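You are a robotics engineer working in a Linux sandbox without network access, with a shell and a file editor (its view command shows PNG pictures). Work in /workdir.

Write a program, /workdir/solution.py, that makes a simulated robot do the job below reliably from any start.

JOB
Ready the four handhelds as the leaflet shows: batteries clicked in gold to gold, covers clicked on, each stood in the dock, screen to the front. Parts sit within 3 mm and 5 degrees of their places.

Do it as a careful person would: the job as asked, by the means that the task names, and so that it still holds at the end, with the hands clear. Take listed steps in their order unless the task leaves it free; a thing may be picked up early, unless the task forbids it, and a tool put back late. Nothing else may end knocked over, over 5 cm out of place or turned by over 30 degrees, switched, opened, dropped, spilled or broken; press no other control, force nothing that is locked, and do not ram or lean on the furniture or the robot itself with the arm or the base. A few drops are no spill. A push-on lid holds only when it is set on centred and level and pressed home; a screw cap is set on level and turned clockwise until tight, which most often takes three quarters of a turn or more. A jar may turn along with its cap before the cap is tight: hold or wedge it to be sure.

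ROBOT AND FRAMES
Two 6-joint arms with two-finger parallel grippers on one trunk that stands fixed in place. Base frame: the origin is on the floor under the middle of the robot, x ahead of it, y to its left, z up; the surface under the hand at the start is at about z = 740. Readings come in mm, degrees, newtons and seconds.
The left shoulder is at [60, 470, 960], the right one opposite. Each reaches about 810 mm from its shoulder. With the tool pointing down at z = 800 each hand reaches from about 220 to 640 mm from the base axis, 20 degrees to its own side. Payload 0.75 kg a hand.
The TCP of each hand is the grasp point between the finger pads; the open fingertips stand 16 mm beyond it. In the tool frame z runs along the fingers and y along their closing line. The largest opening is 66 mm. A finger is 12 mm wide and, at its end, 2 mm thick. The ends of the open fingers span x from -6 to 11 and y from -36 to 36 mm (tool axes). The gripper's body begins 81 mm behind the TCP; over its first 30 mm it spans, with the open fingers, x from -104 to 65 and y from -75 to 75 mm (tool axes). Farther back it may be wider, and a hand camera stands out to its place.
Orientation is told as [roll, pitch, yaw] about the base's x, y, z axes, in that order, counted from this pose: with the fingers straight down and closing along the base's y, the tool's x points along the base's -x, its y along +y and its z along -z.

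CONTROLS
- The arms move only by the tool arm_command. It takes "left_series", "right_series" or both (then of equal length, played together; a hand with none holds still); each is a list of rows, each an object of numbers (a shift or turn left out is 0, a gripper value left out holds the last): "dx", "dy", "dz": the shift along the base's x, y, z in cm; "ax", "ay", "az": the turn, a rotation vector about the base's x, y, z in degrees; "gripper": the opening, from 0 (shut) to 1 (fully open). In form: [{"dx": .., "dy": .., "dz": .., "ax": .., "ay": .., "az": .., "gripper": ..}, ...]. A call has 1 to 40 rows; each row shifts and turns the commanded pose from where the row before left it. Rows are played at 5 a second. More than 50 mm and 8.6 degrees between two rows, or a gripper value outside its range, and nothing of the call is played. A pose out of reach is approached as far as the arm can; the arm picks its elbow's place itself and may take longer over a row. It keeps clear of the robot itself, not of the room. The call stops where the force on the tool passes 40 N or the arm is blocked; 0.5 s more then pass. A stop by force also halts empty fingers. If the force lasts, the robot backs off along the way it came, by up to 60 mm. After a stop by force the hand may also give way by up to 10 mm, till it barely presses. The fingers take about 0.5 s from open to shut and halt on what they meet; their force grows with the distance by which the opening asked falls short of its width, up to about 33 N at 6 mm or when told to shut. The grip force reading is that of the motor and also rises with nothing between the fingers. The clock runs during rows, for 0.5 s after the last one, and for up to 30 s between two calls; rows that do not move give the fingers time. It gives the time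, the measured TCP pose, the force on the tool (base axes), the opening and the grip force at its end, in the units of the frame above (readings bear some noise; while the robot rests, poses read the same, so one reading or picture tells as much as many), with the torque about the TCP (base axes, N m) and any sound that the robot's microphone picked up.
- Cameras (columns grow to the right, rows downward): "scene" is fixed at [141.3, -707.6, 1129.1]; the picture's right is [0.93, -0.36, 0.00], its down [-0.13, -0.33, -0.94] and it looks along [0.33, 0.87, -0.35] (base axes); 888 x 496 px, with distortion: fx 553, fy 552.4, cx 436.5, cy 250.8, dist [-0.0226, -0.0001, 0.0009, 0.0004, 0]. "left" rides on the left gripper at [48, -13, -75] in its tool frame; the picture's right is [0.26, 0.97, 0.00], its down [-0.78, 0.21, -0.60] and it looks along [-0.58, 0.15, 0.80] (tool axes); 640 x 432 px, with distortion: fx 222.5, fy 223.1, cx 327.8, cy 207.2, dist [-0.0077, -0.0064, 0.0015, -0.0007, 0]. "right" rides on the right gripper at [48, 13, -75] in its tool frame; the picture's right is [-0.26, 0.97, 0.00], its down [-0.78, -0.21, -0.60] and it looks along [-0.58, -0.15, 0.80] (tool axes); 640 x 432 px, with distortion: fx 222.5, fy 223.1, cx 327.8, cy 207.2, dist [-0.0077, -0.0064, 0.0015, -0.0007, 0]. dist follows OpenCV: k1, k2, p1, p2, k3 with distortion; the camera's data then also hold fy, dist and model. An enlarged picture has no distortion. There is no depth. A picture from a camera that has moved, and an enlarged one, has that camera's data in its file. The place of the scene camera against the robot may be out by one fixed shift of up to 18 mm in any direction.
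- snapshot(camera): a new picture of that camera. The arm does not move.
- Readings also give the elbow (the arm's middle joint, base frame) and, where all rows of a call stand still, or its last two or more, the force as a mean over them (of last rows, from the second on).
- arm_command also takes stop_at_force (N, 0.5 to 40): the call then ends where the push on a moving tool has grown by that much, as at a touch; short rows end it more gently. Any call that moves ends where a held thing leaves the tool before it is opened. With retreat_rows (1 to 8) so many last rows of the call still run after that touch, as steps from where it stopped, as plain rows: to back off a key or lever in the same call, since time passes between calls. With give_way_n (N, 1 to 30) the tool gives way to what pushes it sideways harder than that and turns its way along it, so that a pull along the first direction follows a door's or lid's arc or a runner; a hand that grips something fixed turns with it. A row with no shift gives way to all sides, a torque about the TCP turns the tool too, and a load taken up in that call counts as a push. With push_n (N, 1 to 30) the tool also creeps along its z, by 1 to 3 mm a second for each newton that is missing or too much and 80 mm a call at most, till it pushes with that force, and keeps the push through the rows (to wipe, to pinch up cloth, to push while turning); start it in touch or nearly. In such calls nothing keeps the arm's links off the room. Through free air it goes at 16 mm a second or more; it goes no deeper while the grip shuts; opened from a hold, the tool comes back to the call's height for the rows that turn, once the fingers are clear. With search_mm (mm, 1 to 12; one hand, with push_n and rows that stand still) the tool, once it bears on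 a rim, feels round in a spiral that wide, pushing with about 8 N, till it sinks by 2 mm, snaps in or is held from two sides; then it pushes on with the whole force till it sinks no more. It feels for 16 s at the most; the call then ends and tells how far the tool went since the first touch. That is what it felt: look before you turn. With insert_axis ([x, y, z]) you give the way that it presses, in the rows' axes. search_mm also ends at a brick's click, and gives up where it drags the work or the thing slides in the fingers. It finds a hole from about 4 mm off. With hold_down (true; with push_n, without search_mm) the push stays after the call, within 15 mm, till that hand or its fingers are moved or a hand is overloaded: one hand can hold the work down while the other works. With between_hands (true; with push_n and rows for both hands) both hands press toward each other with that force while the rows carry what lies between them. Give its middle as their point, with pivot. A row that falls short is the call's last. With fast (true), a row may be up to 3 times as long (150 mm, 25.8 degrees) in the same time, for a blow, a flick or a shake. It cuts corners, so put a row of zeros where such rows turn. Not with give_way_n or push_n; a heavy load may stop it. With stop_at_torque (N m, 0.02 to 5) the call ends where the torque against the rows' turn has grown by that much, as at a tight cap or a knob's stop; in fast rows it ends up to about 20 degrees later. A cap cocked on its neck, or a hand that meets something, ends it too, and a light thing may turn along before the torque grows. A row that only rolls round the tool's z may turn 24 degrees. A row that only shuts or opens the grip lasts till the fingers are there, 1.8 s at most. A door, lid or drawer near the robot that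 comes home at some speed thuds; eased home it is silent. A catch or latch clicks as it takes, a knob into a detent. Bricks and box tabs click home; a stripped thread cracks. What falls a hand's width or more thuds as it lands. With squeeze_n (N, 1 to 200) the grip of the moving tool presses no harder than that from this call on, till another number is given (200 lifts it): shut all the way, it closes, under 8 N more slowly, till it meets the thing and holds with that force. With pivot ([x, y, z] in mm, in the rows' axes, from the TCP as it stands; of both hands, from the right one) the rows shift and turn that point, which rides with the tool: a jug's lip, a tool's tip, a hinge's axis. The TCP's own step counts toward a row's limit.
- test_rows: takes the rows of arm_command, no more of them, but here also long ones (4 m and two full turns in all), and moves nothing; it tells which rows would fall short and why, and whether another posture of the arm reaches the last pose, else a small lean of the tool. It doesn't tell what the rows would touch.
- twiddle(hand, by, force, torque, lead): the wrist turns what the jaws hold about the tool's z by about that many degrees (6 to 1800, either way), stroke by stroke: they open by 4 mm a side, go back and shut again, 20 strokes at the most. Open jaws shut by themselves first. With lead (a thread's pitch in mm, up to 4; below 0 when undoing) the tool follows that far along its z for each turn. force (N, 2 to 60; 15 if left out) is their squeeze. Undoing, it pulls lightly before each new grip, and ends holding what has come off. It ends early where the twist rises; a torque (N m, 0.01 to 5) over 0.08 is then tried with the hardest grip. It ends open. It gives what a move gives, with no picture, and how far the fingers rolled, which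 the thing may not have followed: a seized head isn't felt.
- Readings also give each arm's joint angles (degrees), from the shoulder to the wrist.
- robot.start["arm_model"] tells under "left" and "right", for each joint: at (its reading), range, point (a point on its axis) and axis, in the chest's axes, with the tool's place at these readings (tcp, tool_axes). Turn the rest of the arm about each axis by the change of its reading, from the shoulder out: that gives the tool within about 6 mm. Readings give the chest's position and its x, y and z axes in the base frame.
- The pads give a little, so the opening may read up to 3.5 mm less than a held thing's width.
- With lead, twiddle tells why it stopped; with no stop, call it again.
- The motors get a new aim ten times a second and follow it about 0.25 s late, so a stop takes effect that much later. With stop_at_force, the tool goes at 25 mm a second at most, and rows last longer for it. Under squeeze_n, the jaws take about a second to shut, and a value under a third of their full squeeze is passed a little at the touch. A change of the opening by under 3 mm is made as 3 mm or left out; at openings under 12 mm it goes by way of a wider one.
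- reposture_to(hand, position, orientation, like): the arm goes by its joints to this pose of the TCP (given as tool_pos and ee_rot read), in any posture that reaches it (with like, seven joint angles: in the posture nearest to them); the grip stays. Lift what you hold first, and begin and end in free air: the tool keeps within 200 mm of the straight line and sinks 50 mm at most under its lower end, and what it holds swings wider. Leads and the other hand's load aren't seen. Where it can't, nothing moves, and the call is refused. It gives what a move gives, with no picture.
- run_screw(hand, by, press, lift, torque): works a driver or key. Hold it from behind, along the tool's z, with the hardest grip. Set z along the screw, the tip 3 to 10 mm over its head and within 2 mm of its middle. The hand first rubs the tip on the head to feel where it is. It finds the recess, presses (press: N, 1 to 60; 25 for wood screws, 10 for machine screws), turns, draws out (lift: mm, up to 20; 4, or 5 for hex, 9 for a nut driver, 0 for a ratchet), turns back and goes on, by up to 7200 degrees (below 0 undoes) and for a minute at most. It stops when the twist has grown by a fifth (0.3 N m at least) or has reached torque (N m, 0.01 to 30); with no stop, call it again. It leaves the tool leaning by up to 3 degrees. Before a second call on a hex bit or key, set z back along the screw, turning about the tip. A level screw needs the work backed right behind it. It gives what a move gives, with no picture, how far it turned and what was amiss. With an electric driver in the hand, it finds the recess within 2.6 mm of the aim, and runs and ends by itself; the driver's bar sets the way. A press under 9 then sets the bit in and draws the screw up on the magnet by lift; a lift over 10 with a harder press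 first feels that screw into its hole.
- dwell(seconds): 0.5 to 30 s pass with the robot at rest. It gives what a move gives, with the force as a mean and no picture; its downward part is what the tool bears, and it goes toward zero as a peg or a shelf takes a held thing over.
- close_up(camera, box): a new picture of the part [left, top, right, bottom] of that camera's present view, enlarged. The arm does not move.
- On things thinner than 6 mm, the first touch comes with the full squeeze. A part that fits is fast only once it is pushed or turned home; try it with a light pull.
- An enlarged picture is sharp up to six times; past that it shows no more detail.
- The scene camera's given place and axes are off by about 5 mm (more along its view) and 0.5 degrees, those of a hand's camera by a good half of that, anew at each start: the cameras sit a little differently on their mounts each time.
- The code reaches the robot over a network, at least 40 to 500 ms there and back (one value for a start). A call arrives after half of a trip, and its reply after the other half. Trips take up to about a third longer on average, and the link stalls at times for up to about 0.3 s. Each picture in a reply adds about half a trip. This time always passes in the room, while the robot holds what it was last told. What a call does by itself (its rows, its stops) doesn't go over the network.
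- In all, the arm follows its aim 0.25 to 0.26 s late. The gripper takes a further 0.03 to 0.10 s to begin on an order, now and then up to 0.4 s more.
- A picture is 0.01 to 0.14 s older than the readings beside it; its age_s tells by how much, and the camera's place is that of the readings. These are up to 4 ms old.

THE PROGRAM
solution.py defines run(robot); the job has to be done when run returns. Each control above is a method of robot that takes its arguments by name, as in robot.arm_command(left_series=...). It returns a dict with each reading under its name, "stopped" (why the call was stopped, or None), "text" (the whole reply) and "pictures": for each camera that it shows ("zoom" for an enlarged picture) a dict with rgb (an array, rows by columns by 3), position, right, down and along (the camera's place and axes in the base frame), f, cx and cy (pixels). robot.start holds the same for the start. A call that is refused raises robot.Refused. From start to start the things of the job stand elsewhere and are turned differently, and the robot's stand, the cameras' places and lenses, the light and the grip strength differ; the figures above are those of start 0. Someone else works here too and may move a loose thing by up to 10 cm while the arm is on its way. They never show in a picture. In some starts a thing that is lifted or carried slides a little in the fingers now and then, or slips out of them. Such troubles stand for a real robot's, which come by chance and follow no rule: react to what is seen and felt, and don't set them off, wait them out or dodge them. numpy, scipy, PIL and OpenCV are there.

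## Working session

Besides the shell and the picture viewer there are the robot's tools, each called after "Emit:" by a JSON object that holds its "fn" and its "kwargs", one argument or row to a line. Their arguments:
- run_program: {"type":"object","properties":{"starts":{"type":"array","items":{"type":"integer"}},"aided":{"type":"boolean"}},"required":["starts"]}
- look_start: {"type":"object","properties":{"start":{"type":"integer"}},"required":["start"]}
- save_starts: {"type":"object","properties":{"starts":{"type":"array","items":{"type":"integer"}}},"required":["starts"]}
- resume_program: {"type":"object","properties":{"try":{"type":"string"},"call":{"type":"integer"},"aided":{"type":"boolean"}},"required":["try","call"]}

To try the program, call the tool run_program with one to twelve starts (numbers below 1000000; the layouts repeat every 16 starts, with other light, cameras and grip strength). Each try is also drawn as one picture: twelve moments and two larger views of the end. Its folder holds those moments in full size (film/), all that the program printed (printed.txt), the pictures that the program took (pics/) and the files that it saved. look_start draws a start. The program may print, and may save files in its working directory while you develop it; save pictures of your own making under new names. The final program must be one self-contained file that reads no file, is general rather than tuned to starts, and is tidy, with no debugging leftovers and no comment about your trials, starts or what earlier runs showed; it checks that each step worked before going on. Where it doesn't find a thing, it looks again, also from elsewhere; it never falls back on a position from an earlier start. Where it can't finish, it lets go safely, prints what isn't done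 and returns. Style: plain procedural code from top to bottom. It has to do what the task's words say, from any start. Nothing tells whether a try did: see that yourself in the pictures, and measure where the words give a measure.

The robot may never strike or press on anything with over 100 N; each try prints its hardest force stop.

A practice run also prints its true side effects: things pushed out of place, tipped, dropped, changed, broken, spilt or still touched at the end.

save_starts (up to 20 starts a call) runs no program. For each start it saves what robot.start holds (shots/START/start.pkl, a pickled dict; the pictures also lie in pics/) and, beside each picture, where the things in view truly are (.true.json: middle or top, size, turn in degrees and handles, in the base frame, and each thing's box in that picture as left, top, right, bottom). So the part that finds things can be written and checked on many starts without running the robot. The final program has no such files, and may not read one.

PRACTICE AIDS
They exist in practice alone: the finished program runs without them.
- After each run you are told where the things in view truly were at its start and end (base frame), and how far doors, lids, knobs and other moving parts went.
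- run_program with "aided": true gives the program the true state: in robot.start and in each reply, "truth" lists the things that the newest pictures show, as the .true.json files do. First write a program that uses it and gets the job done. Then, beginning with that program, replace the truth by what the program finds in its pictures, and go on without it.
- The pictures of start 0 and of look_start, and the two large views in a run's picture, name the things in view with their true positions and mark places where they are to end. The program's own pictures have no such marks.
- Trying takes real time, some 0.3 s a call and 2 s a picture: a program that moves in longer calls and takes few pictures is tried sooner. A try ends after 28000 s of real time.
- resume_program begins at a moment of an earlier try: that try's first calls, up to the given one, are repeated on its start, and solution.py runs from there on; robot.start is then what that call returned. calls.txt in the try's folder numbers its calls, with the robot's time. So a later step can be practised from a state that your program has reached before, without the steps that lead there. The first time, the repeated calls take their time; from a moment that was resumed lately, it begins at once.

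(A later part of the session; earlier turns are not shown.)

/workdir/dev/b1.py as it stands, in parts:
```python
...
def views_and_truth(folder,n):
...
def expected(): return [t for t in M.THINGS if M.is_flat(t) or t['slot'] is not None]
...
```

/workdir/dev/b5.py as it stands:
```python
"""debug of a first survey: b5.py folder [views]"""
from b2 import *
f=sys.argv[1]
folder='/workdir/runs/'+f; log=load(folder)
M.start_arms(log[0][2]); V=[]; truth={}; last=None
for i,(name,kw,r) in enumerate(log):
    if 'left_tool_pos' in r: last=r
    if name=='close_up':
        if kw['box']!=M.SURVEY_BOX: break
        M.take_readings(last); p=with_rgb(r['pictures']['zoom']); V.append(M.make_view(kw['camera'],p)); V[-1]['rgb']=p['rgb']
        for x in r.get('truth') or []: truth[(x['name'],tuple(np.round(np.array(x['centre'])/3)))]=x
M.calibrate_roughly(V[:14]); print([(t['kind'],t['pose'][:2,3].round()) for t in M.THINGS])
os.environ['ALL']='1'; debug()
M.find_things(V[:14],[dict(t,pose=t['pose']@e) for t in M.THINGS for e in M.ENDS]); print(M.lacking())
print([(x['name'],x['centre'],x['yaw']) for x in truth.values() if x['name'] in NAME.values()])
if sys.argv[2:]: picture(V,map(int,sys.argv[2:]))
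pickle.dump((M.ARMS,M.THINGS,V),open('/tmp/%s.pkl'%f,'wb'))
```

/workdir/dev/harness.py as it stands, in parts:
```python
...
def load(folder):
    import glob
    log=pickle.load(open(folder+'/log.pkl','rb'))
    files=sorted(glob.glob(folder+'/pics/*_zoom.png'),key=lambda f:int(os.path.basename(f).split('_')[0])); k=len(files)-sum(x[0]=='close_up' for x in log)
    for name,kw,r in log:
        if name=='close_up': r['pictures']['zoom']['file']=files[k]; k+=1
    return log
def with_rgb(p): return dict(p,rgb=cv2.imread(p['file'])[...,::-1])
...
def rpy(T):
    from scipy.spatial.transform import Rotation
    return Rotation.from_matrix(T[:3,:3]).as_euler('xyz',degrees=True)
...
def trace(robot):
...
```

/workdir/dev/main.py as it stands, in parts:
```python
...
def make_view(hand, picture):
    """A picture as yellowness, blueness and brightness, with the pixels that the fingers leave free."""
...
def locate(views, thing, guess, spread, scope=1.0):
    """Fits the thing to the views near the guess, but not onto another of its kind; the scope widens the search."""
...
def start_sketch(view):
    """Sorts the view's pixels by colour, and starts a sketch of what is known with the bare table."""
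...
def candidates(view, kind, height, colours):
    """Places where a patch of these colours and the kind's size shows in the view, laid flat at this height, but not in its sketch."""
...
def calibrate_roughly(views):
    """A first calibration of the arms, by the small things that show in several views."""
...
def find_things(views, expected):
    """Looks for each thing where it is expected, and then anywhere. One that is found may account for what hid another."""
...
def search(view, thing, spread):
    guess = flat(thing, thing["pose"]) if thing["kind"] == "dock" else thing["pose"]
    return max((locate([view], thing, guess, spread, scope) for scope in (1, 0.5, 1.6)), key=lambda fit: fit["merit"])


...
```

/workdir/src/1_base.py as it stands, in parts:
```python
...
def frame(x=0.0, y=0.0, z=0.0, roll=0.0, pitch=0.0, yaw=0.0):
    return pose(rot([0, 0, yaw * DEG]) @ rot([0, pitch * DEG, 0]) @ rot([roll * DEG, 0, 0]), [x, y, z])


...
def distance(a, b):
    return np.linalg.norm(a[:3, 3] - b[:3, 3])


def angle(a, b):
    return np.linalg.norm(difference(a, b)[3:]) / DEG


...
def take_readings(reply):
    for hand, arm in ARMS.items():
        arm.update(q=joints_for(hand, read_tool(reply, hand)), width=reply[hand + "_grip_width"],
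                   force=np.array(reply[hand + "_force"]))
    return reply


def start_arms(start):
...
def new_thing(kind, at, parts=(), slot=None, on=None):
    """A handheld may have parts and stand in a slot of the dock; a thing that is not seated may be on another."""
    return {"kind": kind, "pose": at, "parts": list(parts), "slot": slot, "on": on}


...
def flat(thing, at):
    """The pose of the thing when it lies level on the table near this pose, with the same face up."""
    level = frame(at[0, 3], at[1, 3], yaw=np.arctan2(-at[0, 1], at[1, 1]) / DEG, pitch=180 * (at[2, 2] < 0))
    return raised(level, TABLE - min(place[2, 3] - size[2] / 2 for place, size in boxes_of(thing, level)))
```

```bash
cd /workdir/dev && (python3 b5.py 027_start7 > /tmp/o1.txt & python3 b5.py 032_start12 > /tmp/o2.txt; wait); grep -v "try \(handheld\|battery\|dock\)" /tmp/o1.txt | head -30; grep -v "try \(handheld\|dock\)" /tmp/o2.txt | head -70
```

```text
[('handheld', array([323., -72.])), ('cover', array([ 322., -428.])), ('handheld', array([305., 143.])), ('handheld', array([ 335., -159.])), ('cover', array([ 306., -301.])), ('cover', array([ 564., -396.])), ('battery', array([533., 390.])), ('battery', array([306., 364.])), ('battery', array([445., 265.])), ('handheld', array([331.,  10.])), ('battery', array([329., 215.]))]
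     try cover [ 321.7 -427.9  746.2] [  0.    0.  116.7] worth 140 sum 382 agr 0.97
     try cover [ 321.7 -427.9  746.2] [  0.    0.  -63.3] worth 140 sum 390 agr 0.96
     try cover [ 306.5 -300.   746.2] [ 0.   0.  81.1] worth 115 sum 407 agr 0.94
     try cover [ 306.5 -300.   746.2] [  0.    0.  -98.9] worth 115 sum 411 agr 0.97
     try cover [ 563.8 -396.1  746.2] [ 0.   0.  89.6] worth 101 sum 101 agr 0.88
     try cover [ 563.8 -396.1  746.2] [  0.    0.  -90.4] worth 99 sum 99 agr 0.88
  climb 380 [ 564.  -260.   748.3] -> [ 565.9 -260.3  747.1] [ -0.4   3.9 -98.3] gain 471 agr 0.91 2.2s
  climb 380 [188.  388.  773.3] -> [203.5 395.1 784.8] [ 85.3 -75.2  96.4] gain 236 agr 0.71 2.1s
  climb 380 [196.  -92.  748.3] -> [201.5 -84.9 763.7] [-94.3 -85.9  94.3] gain 286 agr 0.86 2.0s
     try cover [ 569.5 -262.3  746.2] [  0.    0.  -95.8] worth 44 sum 44 agr 0.81
     try cover [ 569.5 -262.3  746.2] [ 0.   0.  84.2] worth 44 sum 44 agr 0.83
     try cover [ 567.8 -261.5  746.2] [-180.     0.    82.6] worth 45 sum 145 agr 0.83
     try cover [ 567.8 -261.5  746.2] [-180.     0.   -97.4] worth 48 sum 150 agr 0.85
[]
[('charging dock', [536.0, 6.0, 771.0], -103.0), ('handheld', [299.0, 143.0, 750.0], -85.0), ('handheld', [325.0, 11.0, 750.0], -95.0), ('handheld', [317.0, -70.0, 750.0], -90.0), ('handheld', [328.0, -156.0, 750.0], -96.0), ('battery', [526.0, 388.0, 747.0], -149.0), ('battery cover', [300.0, -296.0, 746.0], -99.0), ('battery', [299.0, 361.0, 747.0], 27.0), ('battery cover', [316.0, -422.0, 746.0], -63.0), ('battery', [438.0, 264.0, 747.0], 129.0), ('battery cover', [560.0, -255.0, 746.0], -96.0), ('battery', [322.0, 213.0, 747.0], 83.0), ('battery cover', [555.0, -391.0, 746.0], -91.0)]
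[('cover', array([ 435., -273.])), ('cover', array([ 427., -163.])), ('cover', array([ 651., -184.])), ('handheld', array([460., 169.])), ('handheld', array([437.,  67.])), ('handheld', array([443., 270.])), ('battery', array([474., 611.])), ('handheld', array([419., -51.])), ('battery', array([571., 417.])), ('battery', array([376., 592.])), ('handheld', array([437.,  67.]))]
     try battery [473.2 611.4 747. ] [ 0.   0.  71.5] worth 58 sum 129 agr 0.73
     try battery [476.  610.7 747. ] [   0.    0. -109.] worth 0 sum 0 agr 0.54
     try battery [570.9 417.  747. ] [ 0.   0.  23.4] worth 67 sum 103 agr 0.67
     try battery [573.5 415.7 747. ] [   0.    0. -157.] worth 0 sum 0 agr 0.39
     try battery [375.1 591.8 747. ] [ 0.   0.  50.2] worth 65 sum 85 agr 0.78
     try battery [375.8 592.3 747. ] [   0.     0.  -130.3] worth 0 sum 0 agr 0.32
     try cover [ 433.5 -273.8  746.2] [ 0.   0.  70.1] worth 156 sum 837 agr 0.94
     try cover [ 433.5 -273.8  746.2] [   0.     0.  -109.9] worth 156 sum 833 agr 0.94
     try cover [ 425.4 -164.3  746.2] [ 0.   0.  85.8] worth 156 sum 1027 agr 0.93
     try cover [ 425.4 -164.3  746.2] [  0.    0.  -94.2] worth 156 sum 1027 agr 0.93
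     try cover [ 651.  -183.   746.2] [ 0.   0.  37.6] worth 139 sum 203 agr 0.89
     try cover [ 651.  -183.   746.2] [   0.     0.  -142.4] worth 139 sum 203 agr 0.95
  climb 428 [680.  344.  749.3] -> [686.1 342.3 749. ] [   0.8   -0.7 -104.6] gain 194 agr 0.76 3.8s
  climb 428 [660.  344.  774.3] -> [684.9 342.5 750.3] [   1.3    1.1 -105.8] gain 189 agr 0.75 2.9s
  climb 428 [640.  344.  749.3] -> [668.2 347.  752.2] [-33.   -1.7 -98.4] gain 74 agr 0.43 2.5s
     try battery [687.9 342.7 747. ] [   0.     0.  -107.5] worth 65 sum 146 agr 0.79
  climb 380 [ 272.  -256.   818.3] -> [ 262.3 -268.1  852.3] [ 11.8 -10.3  -9.5] gain 489 agr 0.83 1.5s
  climb 380 [ 260.  -420.   818.3] -> [ 253.4 -431.   847.6] [  6.6 -29.6  50.3] gain 416 agr 0.99 1.2s
  climb 380 [ 280.  -204.   748.3] -> [ 280.7 -192.8  747.8] [-3.7  2.7  7.9] gain 339 agr 0.94 2.7s
     try cover [ 264.5 -271.1  852.4] [ 11.2 -22.1  -7. ] worth 0 sum 0 agr 0.73
     try cover [ 260.5 -271.1  845.8] [-158.4  -16.2   -7. ] worth 0 sum 0 agr 0.96
     try cover [ 248.1 -430.1  846. ] [  1.1 -19.3  42.7] worth 0 sum 0 agr 1.00
     try cover [ 247.4 -429.3  846.4] [   9.4   18.4 -136.1] worth 0 sum 0 agr 0.99
     try cover [ 247.9 -429.8  845.9] [ 162.9   35.  -142. ] worth 0 sum 0 agr 0.97
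     try cover [ 245.8 -433.3  847.3] [-168.7  -27.9   38.6] worth 0 sum 0 agr 0.99
     try cover [ 285.3 -198.   740.9] [-0.3 28.8 -0.3] worth 0 sum 0 agr 0.87
     try cover [ 285.2 -192.6  740.5] [  1.5 -28.1 179.1] worth 0 sum 0 agr 0.93
     try cover [ 285.5 -197.1  740.3] [-179.4  -16.2 -179.6] worth 0 sum 0 agr 0.78
     try cover [ 285.6 -203.2  743.6] [175.1  21.6  -2.1] worth 0 sum 0 agr 0.80
     try battery [474.9 610.5 747. ] [ 0.   0.  71.3] worth 0 sum 0 agr -0.44
     try battery [476.  610.7 747. ] [   0.    0. -109.] worth 0 sum 0 agr -0.65
     try battery [571.9 416.3 747. ] [ 0.   0.  22.9] worth 0 sum 0 agr -0.55
     try battery [573.5 415.7 747. ] [   0.    0. -157.] worth 0 sum 0 agr -0.85
     try battery [375.1 591.8 747. ] [ 0.   0.  50.2] worth 0 sum 0 agr -0.73
     try battery [375.8 592.3 747. ] [   0.     0.  -130.3] worth 0 sum 0 agr -0.76
     try cover [ 434.8 -273.3  746.2] [ 0.   0.  70.1] worth 0 sum 0 agr -0.12
     try cover [ 434.8 -273.3  746.2] [   0.     0.  -109.9] worth 0 sum 0 agr -0.29
     try cover [ 426.8 -163.3  746.2] [ 0.   0.  85.9] worth 0 sum 0 agr 0.13
     try cover [ 426.8 -163.3  746.2] [  0.    0.  -94.1] worth 0 sum 0 agr 0.19
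     try cover [ 651.5 -183.7  746.2] [ 0.   0.  37.9] worth 0 sum 0 agr -0.66
     try cover [ 651.5 -183.7  746.2] [   0.     0.  -142.1] worth 0 sum 0 agr -0.26
  climb 380 [ 272.  -256.   818.3] -> [ 262.3 -268.1  852.3] [ 11.8 -10.3  -9.5] gain 489 agr 0.83 1.7s
  climb 380 [ 260.  -420.   818.3] -> [ 253.4 -431.   847.6] [  6.6 -29.6  50.3] gain 416 agr 0.99 1.4s
  climb 380 [ 280.  -204.   748.3] -> [ 280.7 -192.8  747.8] [-3.7  2.7  7.9] gain 339 agr 0.94 2.6s
     try cover [ 264.5 -271.1  852.4] [ 11.2 -22.1  -7. ] worth 0 sum 0 agr 0.73
     try cover [ 260.5 -271.1  845.8] [-158.4  -16.2   -7. ] worth 0 sum 0 agr 0.96
     try cover [ 248.1 -430.1  846. ] [  1.1 -19.3  42.7] worth 0 sum 0 agr 1.00
     try cover [ 247.4 -429.3  846.4] [   9.4   18.4 -136.1] worth 0 sum 0 agr 0.99
     try cover [ 247.9 -429.8  845.9] [ 162.9   35.  -142. ] worth 0 sum 0 agr 0.97
     try cover [ 245.8 -433.3  847.3] [-168.7  -27.9   38.6] worth 0 sum 0 agr 0.99
     try cover [ 285.3 -198.   740.9] [-0.3 28.8 -0.3] worth 0 sum 0 agr 0.87
     try cover [ 285.2 -192.6  740.5] [  1.5 -28.1 179.1] worth 0 sum 0 agr 0.93
     try cover [ 285.5 -197.1  740.3] [-179.4  -16.2 -179.6] worth 0 sum 0 agr 0.78
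     try cover [ 285.6 -203.2  743.6] [175.1  21.6  -2.1] worth 0 sum 0 agr 0.80
[('cover', [])]
[('charging dock', [643.0, 102.0, 771.0], -102.0), ('handheld', [432.0, 270.0, 750.0], -80.0), ('handheld', [450.0, 170.0, 750.0], -80.0), ('handheld', [428.0, 69.0, 750.0], -90.0), ('handheld', [411.0, -49.0, 750.0], -114.0), ('battery', [460.0, 608.0, 747.0], 71.0), ('battery cover', [419.0, -161.0, 746.0], -94.0), ('battery', [360.0, 589.0, 747.0], 50.0), ('battery cover', [428.0, -270.0, 746.0], -110.0), ('battery', [675.0, 344.0, 747.0], -107.0), ('battery cover', [643.0, -180.0, 746.0], 38.0), ('battery', [558.0, 417.0, 747.0], 23.0), ('battery cover', [622.0, -276.0, 746.0], -66.0)]
```

```bash
cd /workdir/dev && sed -n 20,200p src_041/4_survey.py; grep -n "def candidates" -A32 src_041/2_vision.py
```

```text
def take_views(robot, poses):
    views = []
    for hand, s in SIDE.items():
        park(robot, OTHER[hand])
        set_grip(robot, hand, OPEN)
        for x, y, z, roll, pitch, yaw in poses:
            tool = frame(x, s * y, z, s * roll, pitch, s * yaw) @ DOWN
            while clearance(apply(tool, hand_points(OPEN)), obstacles()) < 30:
                tool = raised(tool, 15)
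            travel(robot, hand, tool)
            views.append(look(robot, hand, SURVEY_BOX))
    return views


def lacking(kind):
    """How many of the kind are neither found loose nor known to be fitted."""
    return COUNT[kind] - sum(kind in [thing["kind"]] + thing["parts"] for thing in THINGS)


def postures(kind, at, stage):
    """The ways in which a thing may lie at this place; the stage tells how many parts a handheld may have by now."""
    fittings = [PARTS[:count] for count in range(len(PARTS) + 1) if count <= stage * (kind == "handheld")]
    return [new_thing(kind, at @ turn, parts) for parts in fittings for turn in (frame(), HALF_TURN)[:2 - (kind == "cover")]]


def is_flat(thing):
    return not thing["on"] and thing["slot"] is None


def worth(fit):
    return fit["merit"] * fit["good"]


def sighting_of(view, thing, fit):
    return {"thing": thing, "local": inv(view["camera"]) @ fit["pose"], "info": fit["info"], "merit": fit["merit"]}


def gather(views, radius):
    """Makes one thing of the sightings that lie within the radius of a better one."""
    THINGS.clear()
    for view, sighting in sorted([(v, s) for v in views for s in v["sightings"]], key=lambda pair: -pair[1]["merit"]):
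        kind = sighting["thing"]["kind"]
        seen = flat(sighting["thing"], view["camera"] @ sighting["local"])
        near = [thing for thing in things(kind) if distance(thing["pose"], seen) < radius]
        if not near:
            THINGS.append(new_thing(kind, seen))
        sighting["thing"] = (near or THINGS[-1:])[0]
        if angle(sighting["thing"]["pose"], seen) > 90:
            sighting["local"] = sighting["local"] @ HALF_TURN


def calibrate_roughly(views):
    """A first calibration of the arms, by the small things that show in several views."""
    THINGS.clear()
    for hand in SIDE:
        calibrate_mount(hand, [view for view in views if view["hand"] == hand])
    for view in views:
        update_view(view)
        view["sightings"] = []
        for kind in ["handheld"] + PARTS:
            for guess in candidates(view, kind, TABLE + SIZE[kind][2]):
                thing, fit = max(((thing, locate(view, thing, thing["pose"], spread_of(6, 6, 10, 2.5, 2.5, 6)))
                                  for thing in postures(kind, guess, 0)), key=lambda pair: worth(pair[1]))
                view["sightings"] += [sighting_of(view, thing, fit)] if fit["good"] else []
    for radius in (0, 35, 25):
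        gather(views, radius)
        calibrate_arms(views)


def is_new(thing):
    """Whether one of its kind is lacking and nothing that is known fills its middle."""
    known = [other for other in THINGS if thing["slot"] is None or other["kind"] != "dock"]
    boxes = [box for other in known for box in boxes_of(other)]
    return lacking(thing["kind"]) > 0 and gap_between(thing["pose"][None, :3, 3], boxes) > 0


def support_of(thing):
    """The known thing that it touches most closely, if any, and if it can lie so without sinking into something."""
    points = box_points(thing["pose"], SIZE[thing["kind"]], 8)
    gap, other = min([(5, None)] + [(gap_between(points, boxes_of(other)), other) for other in THINGS],
                     key=lambda pair: pair[0])
    return None if points[:, 2].min() < TABLE - 6 or thing["kind"] == "handheld" and gap < -6 else other


def try_out(views, thing):
    """The supposed thing as the best view places it, and its fits in all views."""
    fits = [locate(view, thing, thing["pose"], AS_FOUND if is_flat(thing) else AS_LEFT) for view in views]
    at = max(fits, key=worth)["pose"]
    return dict(thing, pose=flat(thing, at) if is_flat(thing) else at, parts=list(thing["parts"])), fits


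def evidence(trial):
    return sum(map(worth, trial[1]))


def is_borne_out(thing, fits):
    """One view has to show it clearly and the next best must not deny it; a thing in an odd posture needs more."""
    best = sorted(fits, key=lambda fit: -fit["count"])[:3]
    agreement = sum(fit["count"] for fit in best) / max(1, sum(fit["sought"] for fit in best))
    odd = thing["on"] or thing["kind"] in PARTS and thing["pose"][2, 2] < 0
    return (max(map(worth, fits)) > 30 and agreement > (0.68 if odd else 0.45)
            and (not thing["on"] or support_of(thing) and sum(fit["good"] for fit in fits) > 1))


def accept(views, supposed):
    """Tries the supposed things on all views and keeps those that are borne out best."""
    for thing, fits in sorted([try_out(views, thing) for thing in supposed if is_new(thing)], key=evidence, reverse=True):
        if thing["on"] and thing["kind"] in PARTS and is_new(thing) and support_of(thing):
            thing, fits = max((try_out(views, dict(thing, pose=thing["pose"] @ turn @ face))
                               for turn in (frame(), HALF_TURN) for face in (frame(), OVER)), key=evidence)
        if is_new(thing) and is_borne_out(thing, fits):
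            thing["on"] = support_of(thing) if thing["on"] else None
            THINGS.append(thing)
            for view, fit in zip(views, fits):
                view["sightings"] += [sighting_of(view, thing, fit)] if fit["good"] else []


def hints(view, kind, stage, lift):
    """Postures for the patches of the kind's colour in the view; a handheld with its screen up shows only a yellow rim."""
    height = TABLE + SIZE[kind][2] + lift
    result = [thing for guess in candidates(view, kind, height) for thing in postures(kind, guess, stage)]
    if kind in PARTS and stage:
        result += [new_thing(kind, thing["pose"] @ OVER) for thing in result]
    if kind == "handheld" and stage > len(PARTS):
        result += [new_thing(kind, guess @ turn @ OVER, PARTS)
                   for guess in candidates(view, kind, height + 8, rim=5) for turn in (frame(), HALF_TURN)]
    return result


def suppose(views, kind, stage, lift):
    """Things that fit the patches which nothing known accounts for.

    Without a lift they lie flat on the table; with one they lie about so high, and maybe askew, on something else.
    """
    found, spread = [], (ANYHOW if lift else LEVEL) * (1 + (kind == "dock"))
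    for view in views if lacking(kind) else []:
        for thing in hints(view, kind, stage, lift):
            thing.update(pose=raised(flat(thing, thing["pose"]), lift), on=bool(lift))
            may_rest = not lift or gap_between(thing["pose"][None, :3, 3], obstacles()[1:]) < SIZE[kind][1] / 2
            if is_new(thing) and may_rest:
                fit = locate(view, thing, thing["pose"], spread)
                found += [(fit["merit"], dict(thing, pose=fit["pose"]))] if fit["good"] else []
    return distinct([thing for _, thing in sorted(found, key=lambda pair: -pair[0])])[:30]


def distinct(supposed):
    kept = []
    for thing in supposed:
        if not any(distance(thing["pose"], other["pose"]) < 5 and angle(thing["pose"], other["pose"]) < 8
                   and thing["parts"] == other["parts"] for other in kept):
            kept.append(thing)
    return kept


def refill(handhelds):
    """Takes handhelds that were stood in a slot, and are seen nowhere now, to be still there."""
    for before in handhelds:
        if lacking("handheld") and before["slot"] not in [None] + [handheld["slot"] for handheld in docked()]:
            THINGS.append(before)


def find_things(views, expected, stage):
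    """Looks for each thing where it is expected, anywhere flat on the table, and then askew or on top of another."""
    THINGS.clear()
    for view in views:
        view["sightings"] = []
    for kind in COUNT:
        if kind == "handheld" and stage > len(PARTS) and things("dock"):
            accept(views, [new_thing(kind, slot_pose(slot) @ LEAN, PARTS, slot) for slot in range(len(SLOTS))])
        accept(views, distinct(suppose(views, kind, stage, 0)
                               + [thing for thing in expected if thing["kind"] == kind and thing["slot"] is None]))
    refill([thing for thing in expected if not thing["on"]])
    for kind in ["handheld"] + PARTS:
        if kind == "handheld" or lacking(kind) > lacking("handheld"):
            accept(views, distinct([thing for lift in (10, 24, 45) for thing in suppose(views, kind, stage, lift)]))


def recall(known):
    """Adds what pictures do not tell: a part that was not heard to click is loose, and a slot once filled stays so."""
    for before, handheld in product(known, things("handheld")):
        if distance(before["pose"], handheld["pose"]) < 15 and len(handheld["parts"]) > len(before["parts"]):
172:def candidates(view, kind, height, rim=np.inf):
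173-    """Places where a patch of the kind's colour and size, or its rim, shows in the view laid flat at this height."""
174-    cell = 6 if kind == "dock" else 4
175-    x, y = np.meshgrid(np.arange(120, 800, cell), np.arange(-760, 760, cell))
176-    local = apply(inv(view["camera"]), np.dstack([x, y, np.full(x.shape, height)]))
177-    pixels = project(view, local)
178-    seen = lookup(view["free"], pixels) & (np.linalg.norm(local, axis=2) < 2.3 * (view["camera"][2, 3] - height))
179-    if seen.sum() < 200:
180-        return []
181-    yellow, _, light = np.moveaxis(lookup(view["image"], pixels), 2, 0)
182-    table = seen & (light >= np.percentile(light[seen], 50))
183-    yellow = yellow - np.median(yellow[table])
184-    dark = (np.median(light[table]) - light - 0.15) / 0.8 * (np.abs(yellow) < 0.3)
185-    value = {"handheld": yellow / 0.6, "battery": -yellow / 0.4}.get(kind, dark)
186-    value = (np.clip(value, 0, 1) * seen).astype(np.float32)
187-    half = SIZE[kind][:2] / 2
188-    radius = int(np.hypot(*half) / cell) + 4
189-    u, v = np.mgrid[-radius:radius + 1, -radius:radius + 1][::-1] * cell
190-    yaws, scores = np.arange(0, 180, 5 if kind == "dock" else 10), []
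191-    for cos, sin in zip(np.cos(yaws * DEG), np.sin(yaws * DEG)):
192-        beyond = np.maximum(np.abs(u * cos + v * sin) - half[0], np.abs(v * cos - u * sin) - half[1])
193-        inside, ring = (beyond < 0) & (beyond > -rim), (beyond > cell) & (beyond < 3.5 * cell)
194-        kernel = (inside / inside.sum() - ring / ring.sum()).astype(np.float32)
195-        scores.append(cv2.filter2D(value, -1, kernel, borderType=cv2.BORDER_CONSTANT))
196-    score, best, result = np.max(scores, 0), np.argmax(scores, 0), []
197-    while score.max() > 0.3 and len(result) < (1 if kind == "dock" else 8):
198-        k = np.unravel_index(score.argmax(), score.shape)
199-        result.append(frame(x[k], y[k], height - SIZE[kind][2] / 3, yaw=yaws[best[k]]))
200-        score[np.hypot(x - x[k], y - y[k]) < 40] = 0
201-    return result
202-
203-
204-def calibrate_mount(hand, views):
```

```bash
cd /workdir/dev && cat > /tmp/p.py <<'EOF'
import sys; sys.path.insert(0,'/workdir/dev')
from b2 import *
PAL=np.array([[0,220,255],[255,80,0],[255,255,255],[60,60,60]],np.uint8); ims=[]
for f,ks in (('037_start20',(5,12)),('028_start6',(2,))):
    A,T,V=pickle.load(open('/tmp/%s.pkl'%f,'rb'))
    for k in ks:
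        v=V[k]; ims.append(np.hstack([v['rgb'][...,::-1],PAL[v['colours']]*v['free'][...,None],PAL[v['sketch']]]))
cv2.imwrite('/workdir/dev/v.png',np.vstack(ims))
EOF
python3 /tmp/p.py
```

```text
(no output)
```

View /workdir/dev/v.png

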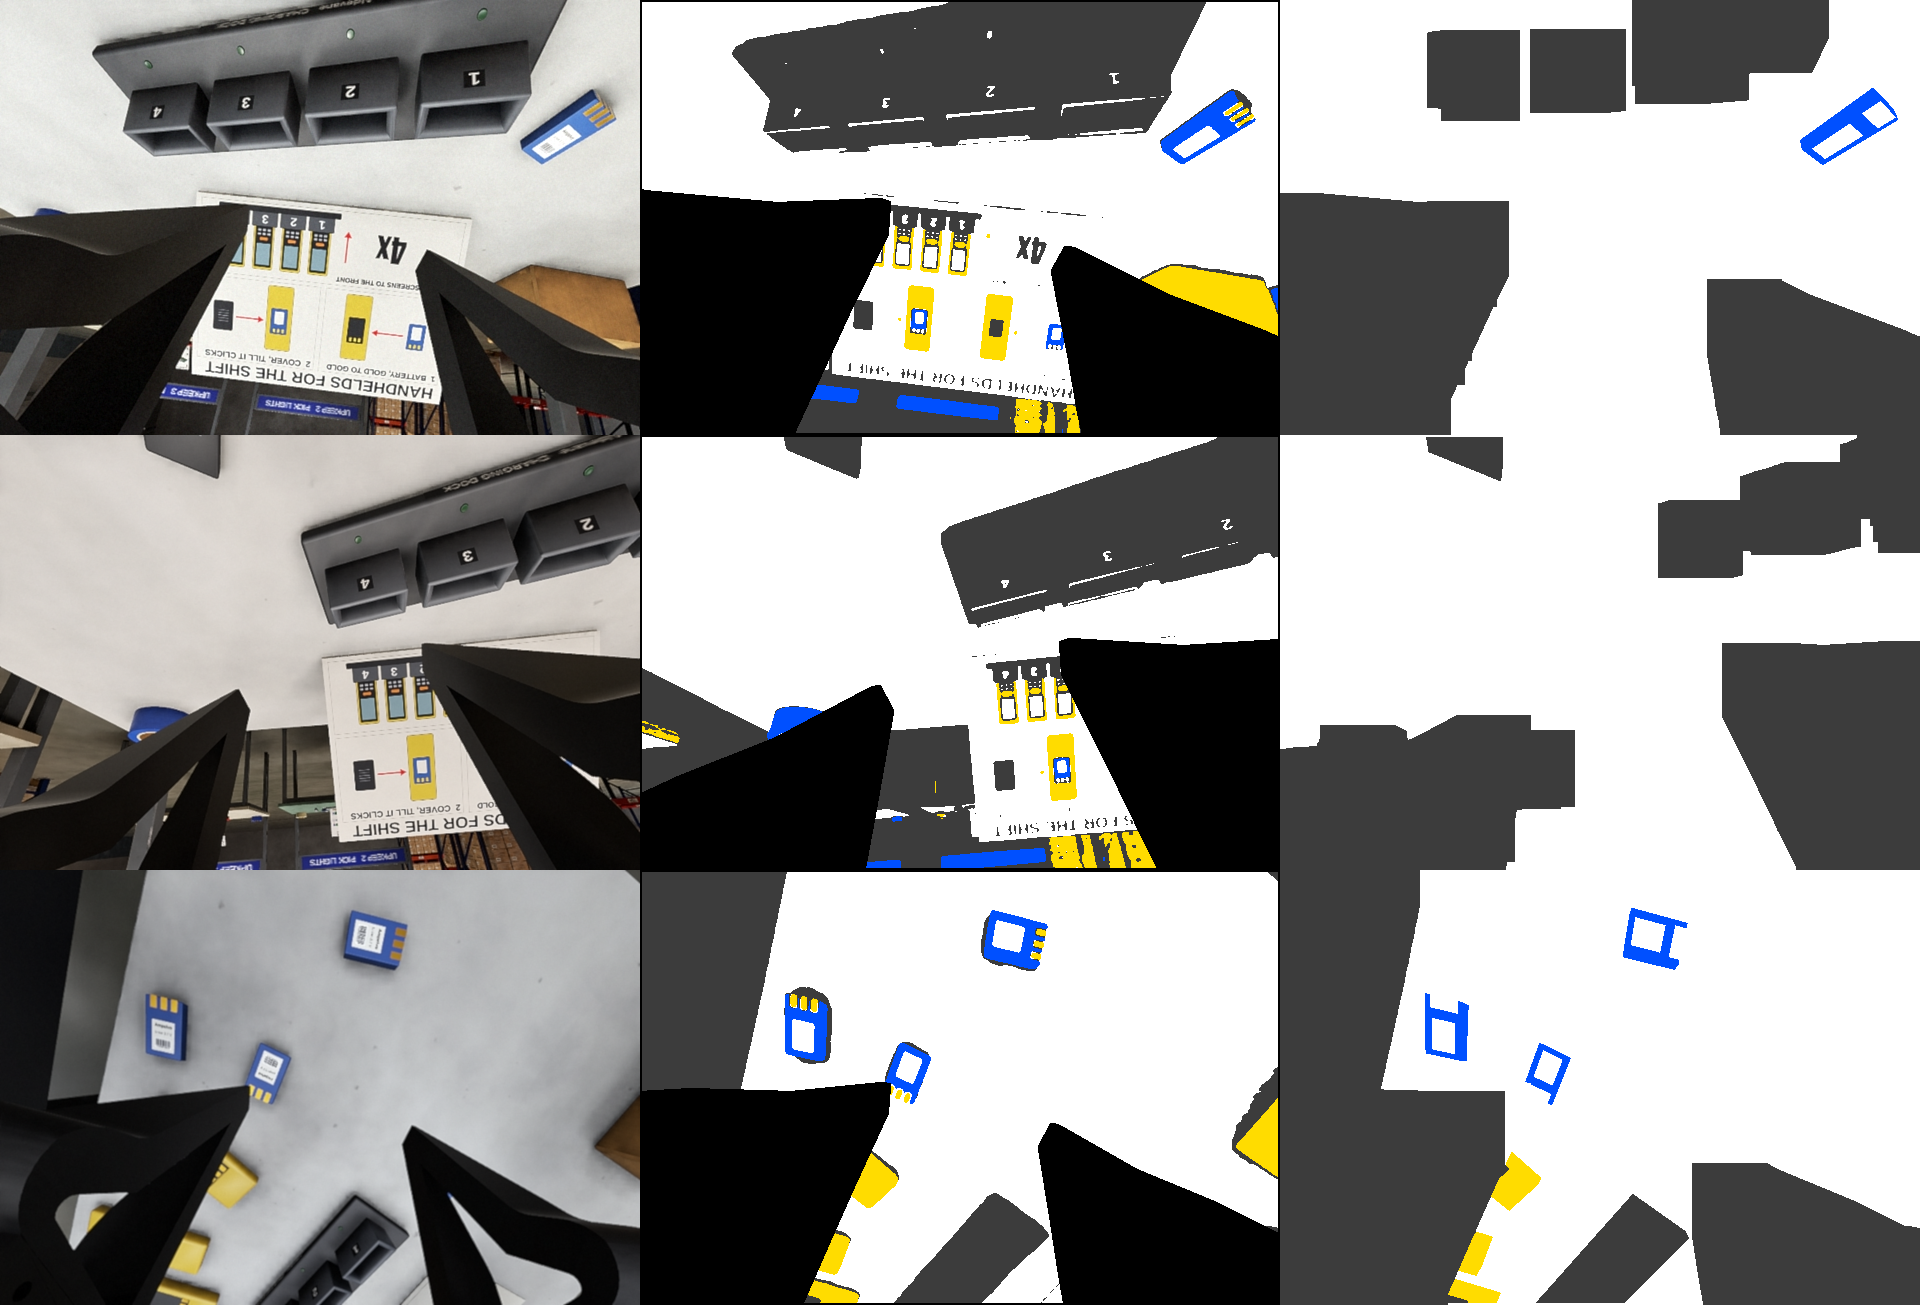

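```bash
cd /workdir/dev && cat > b6.py <<'EOF'
"""caches calibrated first-survey views with truth"""
from b1 import *
def first(f):
    c='/tmp/first_%s.pkl'%f
    if not os.path.exists(c):
        folder='/workdir/runs/'+f; log=load(folder); M.ARMS.clear(); M.THINGS.clear(); M.GROUND.clear(); M.CLICKED.clear()
        M.start_arms(log[0][2]); V=[]; truth={}; last=None
        for i,(name,kw,r) in enumerate(log):
            if 'left_tool_pos' in r: last=r
            if name=='close_up':
                if kw['box']!=M.SURVEY_BOX or len(V)==14: break
                M.take_readings(last); p=with_rgb(r['pictures']['zoom']); V.append(M.make_view(kw['camera'],p)); V[-1]['rgb']=p['rgb']
        M.calibrate_roughly(V)
        for v in V:
            for k in ('rays','depth','sketch','colours'): del v[k]
        old=pickle.load(open(folder+'/state%d.pkl'%min(n for n in [int(re.search(r'(\d+)\.pkl',x).group(1)) for x in glob.glob(folder+'/state*.pkl')] if n>0),'rb'))[1]
        pickle.dump((M.ARMS,M.THINGS,V,old),open(c,'wb'))
    A,T,V,old=pickle.load(open(c,'rb')); M.ARMS.update(A); M.THINGS[:]=T; M.GROUND.clear(); M.CLICKED.clear()
    for v in V: M.start_sketch(v)
    return V,old
FIRSTS='027_start2 027_start4 027_start5 027_start7 028_start1 028_start11 028_start14 028_start15 028_start3 028_start6 041_start193 041_start195 041_start198 032_start0 032_start10 032_start12 032_start13 032_start8 032_start9 037_start16 037_start18 037_start20 037_start21 037_start28 037_start29 041_start200 041_start203 041_start208'.split()
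if __name__=='__main__':
  for f in FIRSTS[int(sys.argv[1])::2]:
    V,old=first(f); M.THINGS.clear(); D=[t for t in old if t['kind']=='dock'][0]; s=''
    for k,v in enumerate(V):
        for g in M.candidates(v,'dock',M.TABLE+18,[M.DARK]):
            if M.distance(g,D['pose'])<120:
                g2=g if M.angle(g,D['pose'])<90 else g@M.HALF_TURN; d=M.inv(D['pose'])@g2; t=M.new_thing('dock',g2)
                fit=M.locate([v],t,g2,2*M.LEVEL); s+=' %d:(%.0f %.0f %.0f)%s%.2f/%.0f'%(k,d[0,3],d[1,3],rpy(d)[2],'+' if fit['good'] else '-',fit['share'],M.distance(fit['pose'],D['pose']))
    print(f,s,flush=True)
EOF
df -h /tmp | tail -1; (python3 b6.py 0 > /tmp/o1.txt 2>&1 & python3 b6.py 1 > /tmp/o2.txt 2>&1; wait); cat /tmp/o1.txt /tmp/o2.txt
```

```text
/dev/vda        252G  7.4G   74G  10% /
027_start2  2:(-50 -10 0)+0.55/51 3:(96 -20 0)-0.46/79 5:(-0 -9 0)+0.75/3 12:(-0 -9 0)+0.73/3
027_start5  2:(-73 -5 1)+0.64/45 3:(-49 -13 1)-0.49/71 5:(-1 -4 1)-0.45/6 9:(53 -8 1)+0.69/37 10:(71 -15 1)-0.44/83 12:(-1 -10 1)+0.56/2
028_start1  2:(-27 -8 -2)+0.79/3 3:(-82 3 18)-0.37/89 5:(3 -4 3)+0.74/2 9:(21 -2 -2)+0.61/2 10:(52 -4 -2)-0.43/34 11:(40 86 -67)-0.18/127 12:(-3 -5 3)+0.50/19
028_start14  2:(-10 -1 1)+0.77/5 3:(-33 -8 6)+0.52/2 4:(-27 -8 -4)+0.64/3 5:(-4 -1 1)+0.74/2 12:(8 5 -4)+0.79/2
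028_start3  2:(-11 -4 -2)+0.85/5 3:(-41 -0 13)+0.67/70 5:(1 -4 -2)+0.67/1 9:(97 -4 -2)+0.51/88 10:(92 -10 -2)-0.37/90 12:(1 -4 -2)+0.65/4
041_start193  2:(-32 -9 -3)+0.77/3 3:(-75 -2 17)-0.32/74 5:(4 -4 2)+0.76/1 9:(46 -4 2)-0.50/41 10:(21 4 -8)-0.44/39 11:(115 -25 -33)-0.18/97 12:(-2 -5 2)+0.51/17
041_start198  2:(-74 -5 -2)+0.62/73 3:(42 52 53)-0.17/63 5:(-7 -2 -2)+0.76/4 12:(-1 -1 -2)+0.62/3
032_start10  5:(-6 -7 -0)+0.70/2 9:(43 -6 -0)+0.65/22 12:(6 -8 -0)+0.77/2
032_start13  5:(1 -11 -1)-0.48/10 9:(91 -10 -6)+0.59/74 12:(1 -11 -1)+0.59/2
032_start9  3:(-62 2 8)-0.45/73 5:(-3 -6 -2)+0.77/3 12:(-3 -6 -2)+0.72/3
037_start18  2:(-25 -8 0)+0.66/38 3:(41 -21 5)-0.36/35 5:(5 -6 0)+0.75/2 12:(5 -6 0)+0.53/18
037_start21  2:(-67 -4 1)-0.50/73 3:(-44 -12 6)-0.34/20 5:(-1 -3 1)-0.40/12 9:(53 -7 1)+0.58/22 10:(-2 -15 1)+0.57/3 12:(-1 -9 1)+0.57/2
037_start29  5:(-0 -5 4)+0.64/4 9:(12 -5 -1)+0.92/0 12:(0 -11 4)+0.58/2
041_start203  2:(-33 -9 -2)+0.92/3 3:(-63 -10 18)-0.46/74 5:(-3 -3 -2)+0.62/2 12:(-2 -8 -2)+0.78/2
027_start4  2:(-102 -3 2)-0.47/77 3:(-16 -4 7)+0.65/4 4:(-72 -4 7)-0.24/97 5:(-4 -7 -3)+0.53/10 12:(9 -4 -3)+0.66/3
027_start7  2:(-56 -9 -2)+0.61/46 3:(-50 -8 18)+0.53/74 5:(-2 -3 -2)+0.63/1 9:(21 3 -2)+0.67/3 10:(22 -3 -2)+0.68/4 12:(-2 -3 -2)+0.52/13
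028_start11  2:(-51 -6 -2)+0.52/40 3:(-42 -17 8)-0.42/72 5:(-1 -7 -2)+0.73/2 10:(115 -5 -2)+0.51/112 12:(4 -6 -2)+0.78/2
028_start15  2:(-115 1 -5)-0.30/125 5:(-6 5 0)+0.75/4 9:(5 -2 0)+0.65/2 10:(6 4 -10)-0.46/13 11:(78 -2 0)-0.42/87 12:(5 -2 -5)+0.78/2
028_start6  2:(-74 -7 -2)-0.50/64 3:(53 -20 -2)-0.30/41 5:(-7 -3 -2)-0.41/11 12:(6 -6 -2)+0.71/3
041_start195  2:(-59 -7 -2)+0.52/36 3:(-47 -0 13)-0.46/69 5:(1 -3 -2)+0.65/1 9:(97 -4 3)-0.47/86 10:(98 -16 -2)-0.28/76 12:(-5 -4 -2)+0.66/1
032_start0  2:(15 6 3)+0.75/1 4:(-1 17 3)+0.71/2 5:(3 9 3)+0.69/4 12:(-10 7 -22)+0.61/3
032_start12  2:(-11 -15 3)+0.50/12 5:(-4 -19 3)+0.63/4 12:(8 -17 -2)+0.60/4
032_start8  2:(-53 -3 -0)+0.58/39 3:(-54 9 10)-0.45/30 5:(-5 1 5)+0.69/8 9:(98 -2 -0)-0.39/112 10:(92 -2 -5)-0.42/114 11:(110 -7 -5)+0.52/88 12:(1 2 -0)+0.84/2
037_start16  2:(20 3 2)+0.78/2 5:(3 8 2)+0.75/1 12:(-44 -2 -23)+0.86/2
037_start20  2:(-107 -0 2)-0.49/88 3:(-83 -6 2)-0.42/72 4:(-120 -3 2)-0.25/136 5:(4 -1 -3)-0.34/7 12:(11 3 -3)-0.42/13
037_start28  2:(14 -11 2)-0.49/37 5:(4 -19 2)+0.62/1 12:(10 -18 2)+0.62/4
041_start200  2:(-46 -2 -0)+0.57/38 3:(-53 10 10)+0.51/45 5:(1 8 5)+0.83/3 9:(104 -1 -0)-0.42/115 10:(92 -2 -5)-0.22/92 11:(87 -3 -5)-0.34/100 12:(1 8 -0)+0.59/28
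041_start208  2:(16 6 3)+0.74/2 5:(-1 11 3)+0.74/0 12:(-48 1 -22)-0.43/81
```

```bash
cd /workdir/dev && cat > b7.py <<'EOF'
from b6 import *
for f in FIRSTS[int(sys.argv[1])::2]:
    V,old=first(f); M.THINGS.clear(); D=[t for t in old if t['kind']=='dock'][0]; s=''
    for k,v in enumerate(V):
        for g in M.candidates(v,'dock',M.TABLE+18,[M.DARK]):
            if M.distance(g,D['pose'])<50:
                g2=g if M.angle(g,D['pose'])<90 else g@M.HALF_TURN; d=M.inv(D['pose'])@g2; t=M.new_thing('dock',g2)
                fit=M.search(v,t,M.LEVEL); s+=' %d:(%.0f %.0f %.0f)%s%.2f/%.0f'%(k,d[0,3],d[1,3],rpy(d)[2],'+' if fit['good'] else '-',fit['share'],M.distance(fit['pose'],D['pose']))
    print(f,s,flush=True)
EOF
(python3 b7.py 0 > /tmp/o1.txt 2>&1 & python3 b7.py 1 > /tmp/o2.txt 2>&1; wait); cat /tmp/o1.txt /tmp/o2.txt
```

```text
027_start2  5:(-0 -9 0)+0.75/3 12:(-0 -9 0)+0.73/3
027_start5  5:(-1 -4 1)+0.62/3 12:(-1 -10 1)+0.57/1
028_start1  2:(-27 -8 -2)+0.72/2 5:(3 -4 3)+0.70/1 9:(21 -2 -2)+0.60/2 12:(-3 -5 3)+0.75/1
028_start14  2:(-10 -1 1)+0.74/4 3:(-33 -8 6)-0.30/39 4:(-27 -8 -4)+0.63/3 5:(-4 -1 1)+0.75/2 12:(8 5 -4)+0.80/2
028_start3  2:(-11 -4 -2)+0.80/3 3:(-41 -0 13)+0.53/67 5:(1 -4 -2)+0.66/0 12:(1 -4 -2)+0.63/4
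041_start193  2:(-32 -9 -3)+0.59/27 5:(4 -4 2)+0.78/1 9:(46 -4 2)+0.50/41 10:(21 4 -8)+0.60/2 12:(-2 -5 2)+0.77/0
041_start198  5:(-7 -2 -2)+0.76/4 12:(-1 -1 -2)+0.71/4
032_start10  5:(-6 -7 -0)+0.71/2 9:(43 -6 -0)+0.58/46 12:(6 -8 -0)+0.77/2
032_start13  5:(1 -11 -1)+0.60/3 12:(1 -11 -1)+0.62/2
032_start9  5:(-3 -6 -2)+0.77/3 12:(-3 -6 -2)+0.72/3
037_start18  2:(-25 -8 0)+0.54/25 3:(41 -21 5)-0.39/47 5:(5 -6 0)+0.76/2 12:(5 -6 0)+0.75/2
037_start21  3:(-44 -12 6)-0.37/21 5:(-1 -3 1)+0.64/3 10:(-2 -15 1)+0.63/14 12:(-1 -9 1)+0.62/2
037_start29  5:(-0 -5 4)+0.64/4 9:(12 -5 -1)+0.81/2 12:(0 -11 4)+0.54/2
041_start203  2:(-33 -9 -2)+0.51/28 5:(-3 -3 -2)+0.64/2 12:(-2 -8 -2)+0.78/2
027_start4  3:(-16 -4 7)+0.62/3 5:(-4 -7 -3)+0.75/2 12:(9 -4 -3)+0.66/3
027_start7  5:(-2 -3 -2)+0.64/1 9:(21 3 -2)+0.67/4 10:(22 -3 -2)-0.44/21 12:(-2 -3 -2)+0.70/5
028_start11  3:(-42 -17 8)-0.41/40 5:(-1 -7 -2)+0.74/2 12:(4 -6 -2)+0.78/2
028_start15  5:(-6 5 0)+0.75/4 9:(5 -2 0)+0.81/2 10:(6 4 -10)+0.53/2 12:(5 -2 -5)+0.78/2
028_start6  5:(-7 -3 -2)+0.66/5 12:(6 -6 -2)+0.72/3
041_start195  3:(-47 -0 13)-0.34/48 5:(1 -3 -2)+0.67/1 12:(-5 -4 -2)+0.68/1
032_start0  2:(15 6 3)+0.72/2 4:(-1 17 3)+0.71/3 5:(3 9 3)+0.69/4 12:(-10 7 -22)+0.62/3
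032_start12  2:(-11 -15 3)+0.58/4 5:(-4 -19 3)+0.64/5 12:(8 -17 -2)+0.64/4
032_start8  5:(-5 1 5)+0.82/2 12:(1 2 -0)+0.84/2
037_start16  2:(20 3 2)+0.77/2 5:(3 8 2)+0.75/1 12:(-44 -2 -23)-0.44/34
037_start20  5:(4 -1 -3)+0.76/3 12:(11 3 -3)+0.68/5
037_start28  2:(14 -11 2)-0.50/15 5:(4 -19 2)+0.70/3 12:(10 -18 2)+0.62/3
041_start200  2:(-46 -2 -0)+0.56/40 5:(1 8 5)+0.83/3 12:(1 8 -0)+0.82/4
041_start208  2:(16 6 3)+0.65/2 5:(-1 11 3)+0.75/0 12:(-48 1 -22)-0.43/64
```

```bash
cd /workdir/dev && cat > b8.py <<'EOF'
from b6 import *
out=[]
def measure(V,t,face,tag):
    r={}
    for name,turn in (('up',M.frame()),('down',M.OVER)):
        at=M.flat(t,M.flat(t,t['pose'])@(M.OVER if (t['pose'][2,2]<0)!=(name=='down') else M.frame())); tt=dict(t,pose=at,on=None)
        M.THINGS[:]=[x for x in KEEP if x is not t]
        r[name]=[(f['count'],f['share'],f['good']) for f in [M.locate([v],tt,at,M.AS_FOUND) for v in V]]
    out.append((tag,t['kind'],face,t['pose'][:2,3],r))
if sys.argv[1]=='0':
  for f in FIRSTS:
    V,old=first(f); KEEP=old
    for t in old:
        if t['kind'] in M.PARTS: measure(V,t,'up',f)
else:
  for f in ['040_start104']+['041_start%d'%k for k in (193,195,198,200,203,208)]:
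    folder='/workdir/runs/'+f; seen=[]
    for n in [int(re.search(r'@(\d+)',l).group(1)) for l in open(folder+'/trace.txt') if l.startswith('survey')][1:]:
        try: V,truth=views_and_truth(folder,n)
        except Exception as e: continue
        new=[x for x in truth if x['name'] in('battery','battery cover') and x['tilt']>175 and x['centre'][2]<750 and x['centre'] not in seen]
        if not new or len(V)<14: continue
        V=V[:14]; M.find_things(V,expected()); KEEP=list(M.THINGS)
        for x in new:
            seen.append(x['centre']); c=[t for t in KEEP if NAME[t['kind']]==x['name'] and np.linalg.norm(t['pose'][:3,3]-x['centre'])<20]
            if c: measure(V,c[0],'down','%s:%d'%(f,n))
            else: print('missed',f,n,x)
pickle.dump(out,open('/tmp/faces%s.pkl'%sys.argv[1],'wb'))
EOF
(python3 b8.py 0 > /tmp/o1.txt 2>&1 & timeout 560 python3 b8.py 1 > /tmp/o2.txt 2>&1; wait); cat /tmp/o1.txt /tmp/o2.txt; cat > /tmp/q.py <<'EOF'
import pickle,numpy as np
D=pickle.load(open('/tmp/faces0.pkl','rb'))+pickle.load(open('/tmp/faces1.pkl','rb'))
for kind in ('cover','battery'):
  for face in ('up','down'):
    rows=[]
    for tag,k,f,p,r in D:
        if k==kind and f==face:
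            m={n:np.array([c*s*s for c,s,g in r[n]]) for n in r}; w={n:m[n]*[g for c,s,g in r[n]] for n in r}
            rows.append((w['up'].sum()/(w['down'].sum()+1),'%s %s sumw %.0f/%.0f summ %.0f/%.0f maxm %.0f/%.0f maxw %.0f/%.0f'%(tag,p.round(),w['up'].sum(),w['down'].sum(),m['up'].sum(),m['down'].sum(),m['up'].max(),m['down'].max(),w['up'].max(),w['down'].max())))
    rows.sort(reverse=face=='down'); print(kind,face,len(rows))
    for r in rows[:12]: print('  %.2f'%r[0],r[1])
EOF
python3 /tmp/q.py
```

```text
cover up 112
  0.00 027_start7 [ 305. -300.] sumw 0/0 summ 0/0 maxm 0/0 maxw 0/0
  0.00 027_start7 [ 305. -301.] sumw 0/0 summ 0/0 maxm 0/0 maxw 0/0
  0.36 037_start29 [ 597. -399.] sumw 120/331 summ 176/331 maxm 120/83 maxw 120/83
  0.42 037_start28 [ 653. -186.] sumw 114/270 summ 175/270 maxm 95/89 maxw 95/89
  0.51 037_start16 [ 602. -193.] sumw 75/144 summ 134/155 maxm 75/68 maxw 75/68
  0.60 032_start12 [ 651. -187.] sumw 203/336 summ 265/336 maxm 139/94 maxw 139/94
  0.76 037_start28 [ 632. -283.] sumw 178/233 summ 209/233 maxm 68/80 maxw 68/80
  0.79 032_start13 [ 597. -397.] sumw 248/315 summ 324/315 maxm 147/94 maxw 147/94
  0.79 032_start12 [ 630. -283.] sumw 193/243 summ 250/243 maxm 105/92 maxw 105/92
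  0.87 027_start7 [ 562. -395.] sumw 99/113 summ 165/125 maxm 99/31 maxw 99/31
  1.11 032_start0 [ 603. -193.] sumw 178/160 summ 215/160 maxm 101/51 maxw 101/51
  1.19 032_start9 [ 553. -282.] sumw 240/200 summ 267/200 maxm 113/85 maxw 113/85
cover down 1
  0.06 041_start193:1147 [ 302. -206.] sumw 17/264 summ 43/264 maxm 18/134 maxw 17/134
battery up 112
  0.00 041_start208 [690. 438.] sumw 0/110 summ 104/110 maxm 33/31 maxw 0/31
  0.38 041_start208 [575. 602.] sumw 37/98 summ 78/98 maxm 37/33 maxw 37/33
  0.59 032_start0 [689. 439.] sumw 83/139 summ 137/139 maxm 44/34 maxw 44/34
  0.74 032_start0 [575. 603.] sumw 100/135 summ 141/135 maxm 56/47 maxw 56/47
  0.76 032_start8 [412. 533.] sumw 107/140 summ 157/140 maxm 61/43 maxw 61/43
  0.83 041_start203 [462. 259.] sumw 170/205 summ 237/205 maxm 78/60 maxw 78/60
  0.84 041_start208 [362. 625.] sumw 118/140 summ 147/140 maxm 65/49 maxw 65/49
  0.85 041_start200 [411. 533.] sumw 123/144 summ 168/144 maxm 65/45 maxw 65/45
  0.87 028_start15 [626. 296.] sumw 121/138 summ 151/140 maxm 69/51 maxw 69/51
  0.88 028_start6 [417. 500.] sumw 177/201 summ 232/201 maxm 73/45 maxw 73/45
  0.90 028_start14 [597. 322.] sumw 133/147 summ 192/147 maxm 59/43 maxw 59/43
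  0.92 028_start6 [630. 303.] sumw 151/164 summ 205/164 maxm 56/43 maxw 56/43
battery down 3
  0.00 041_start200:575 [296. 321.] sumw 0/207 summ 35/214 maxm 14/64 maxw 0/64
  0.00 041_start200:356 [328. 296.] sumw 0/232 summ 61/232 maxm 15/55 maxw 0/55
  0.00 041_start200:1122 [ 320. -223.] sumw 0/165 summ 48/169 maxm 18/64 maxw 0/64
```

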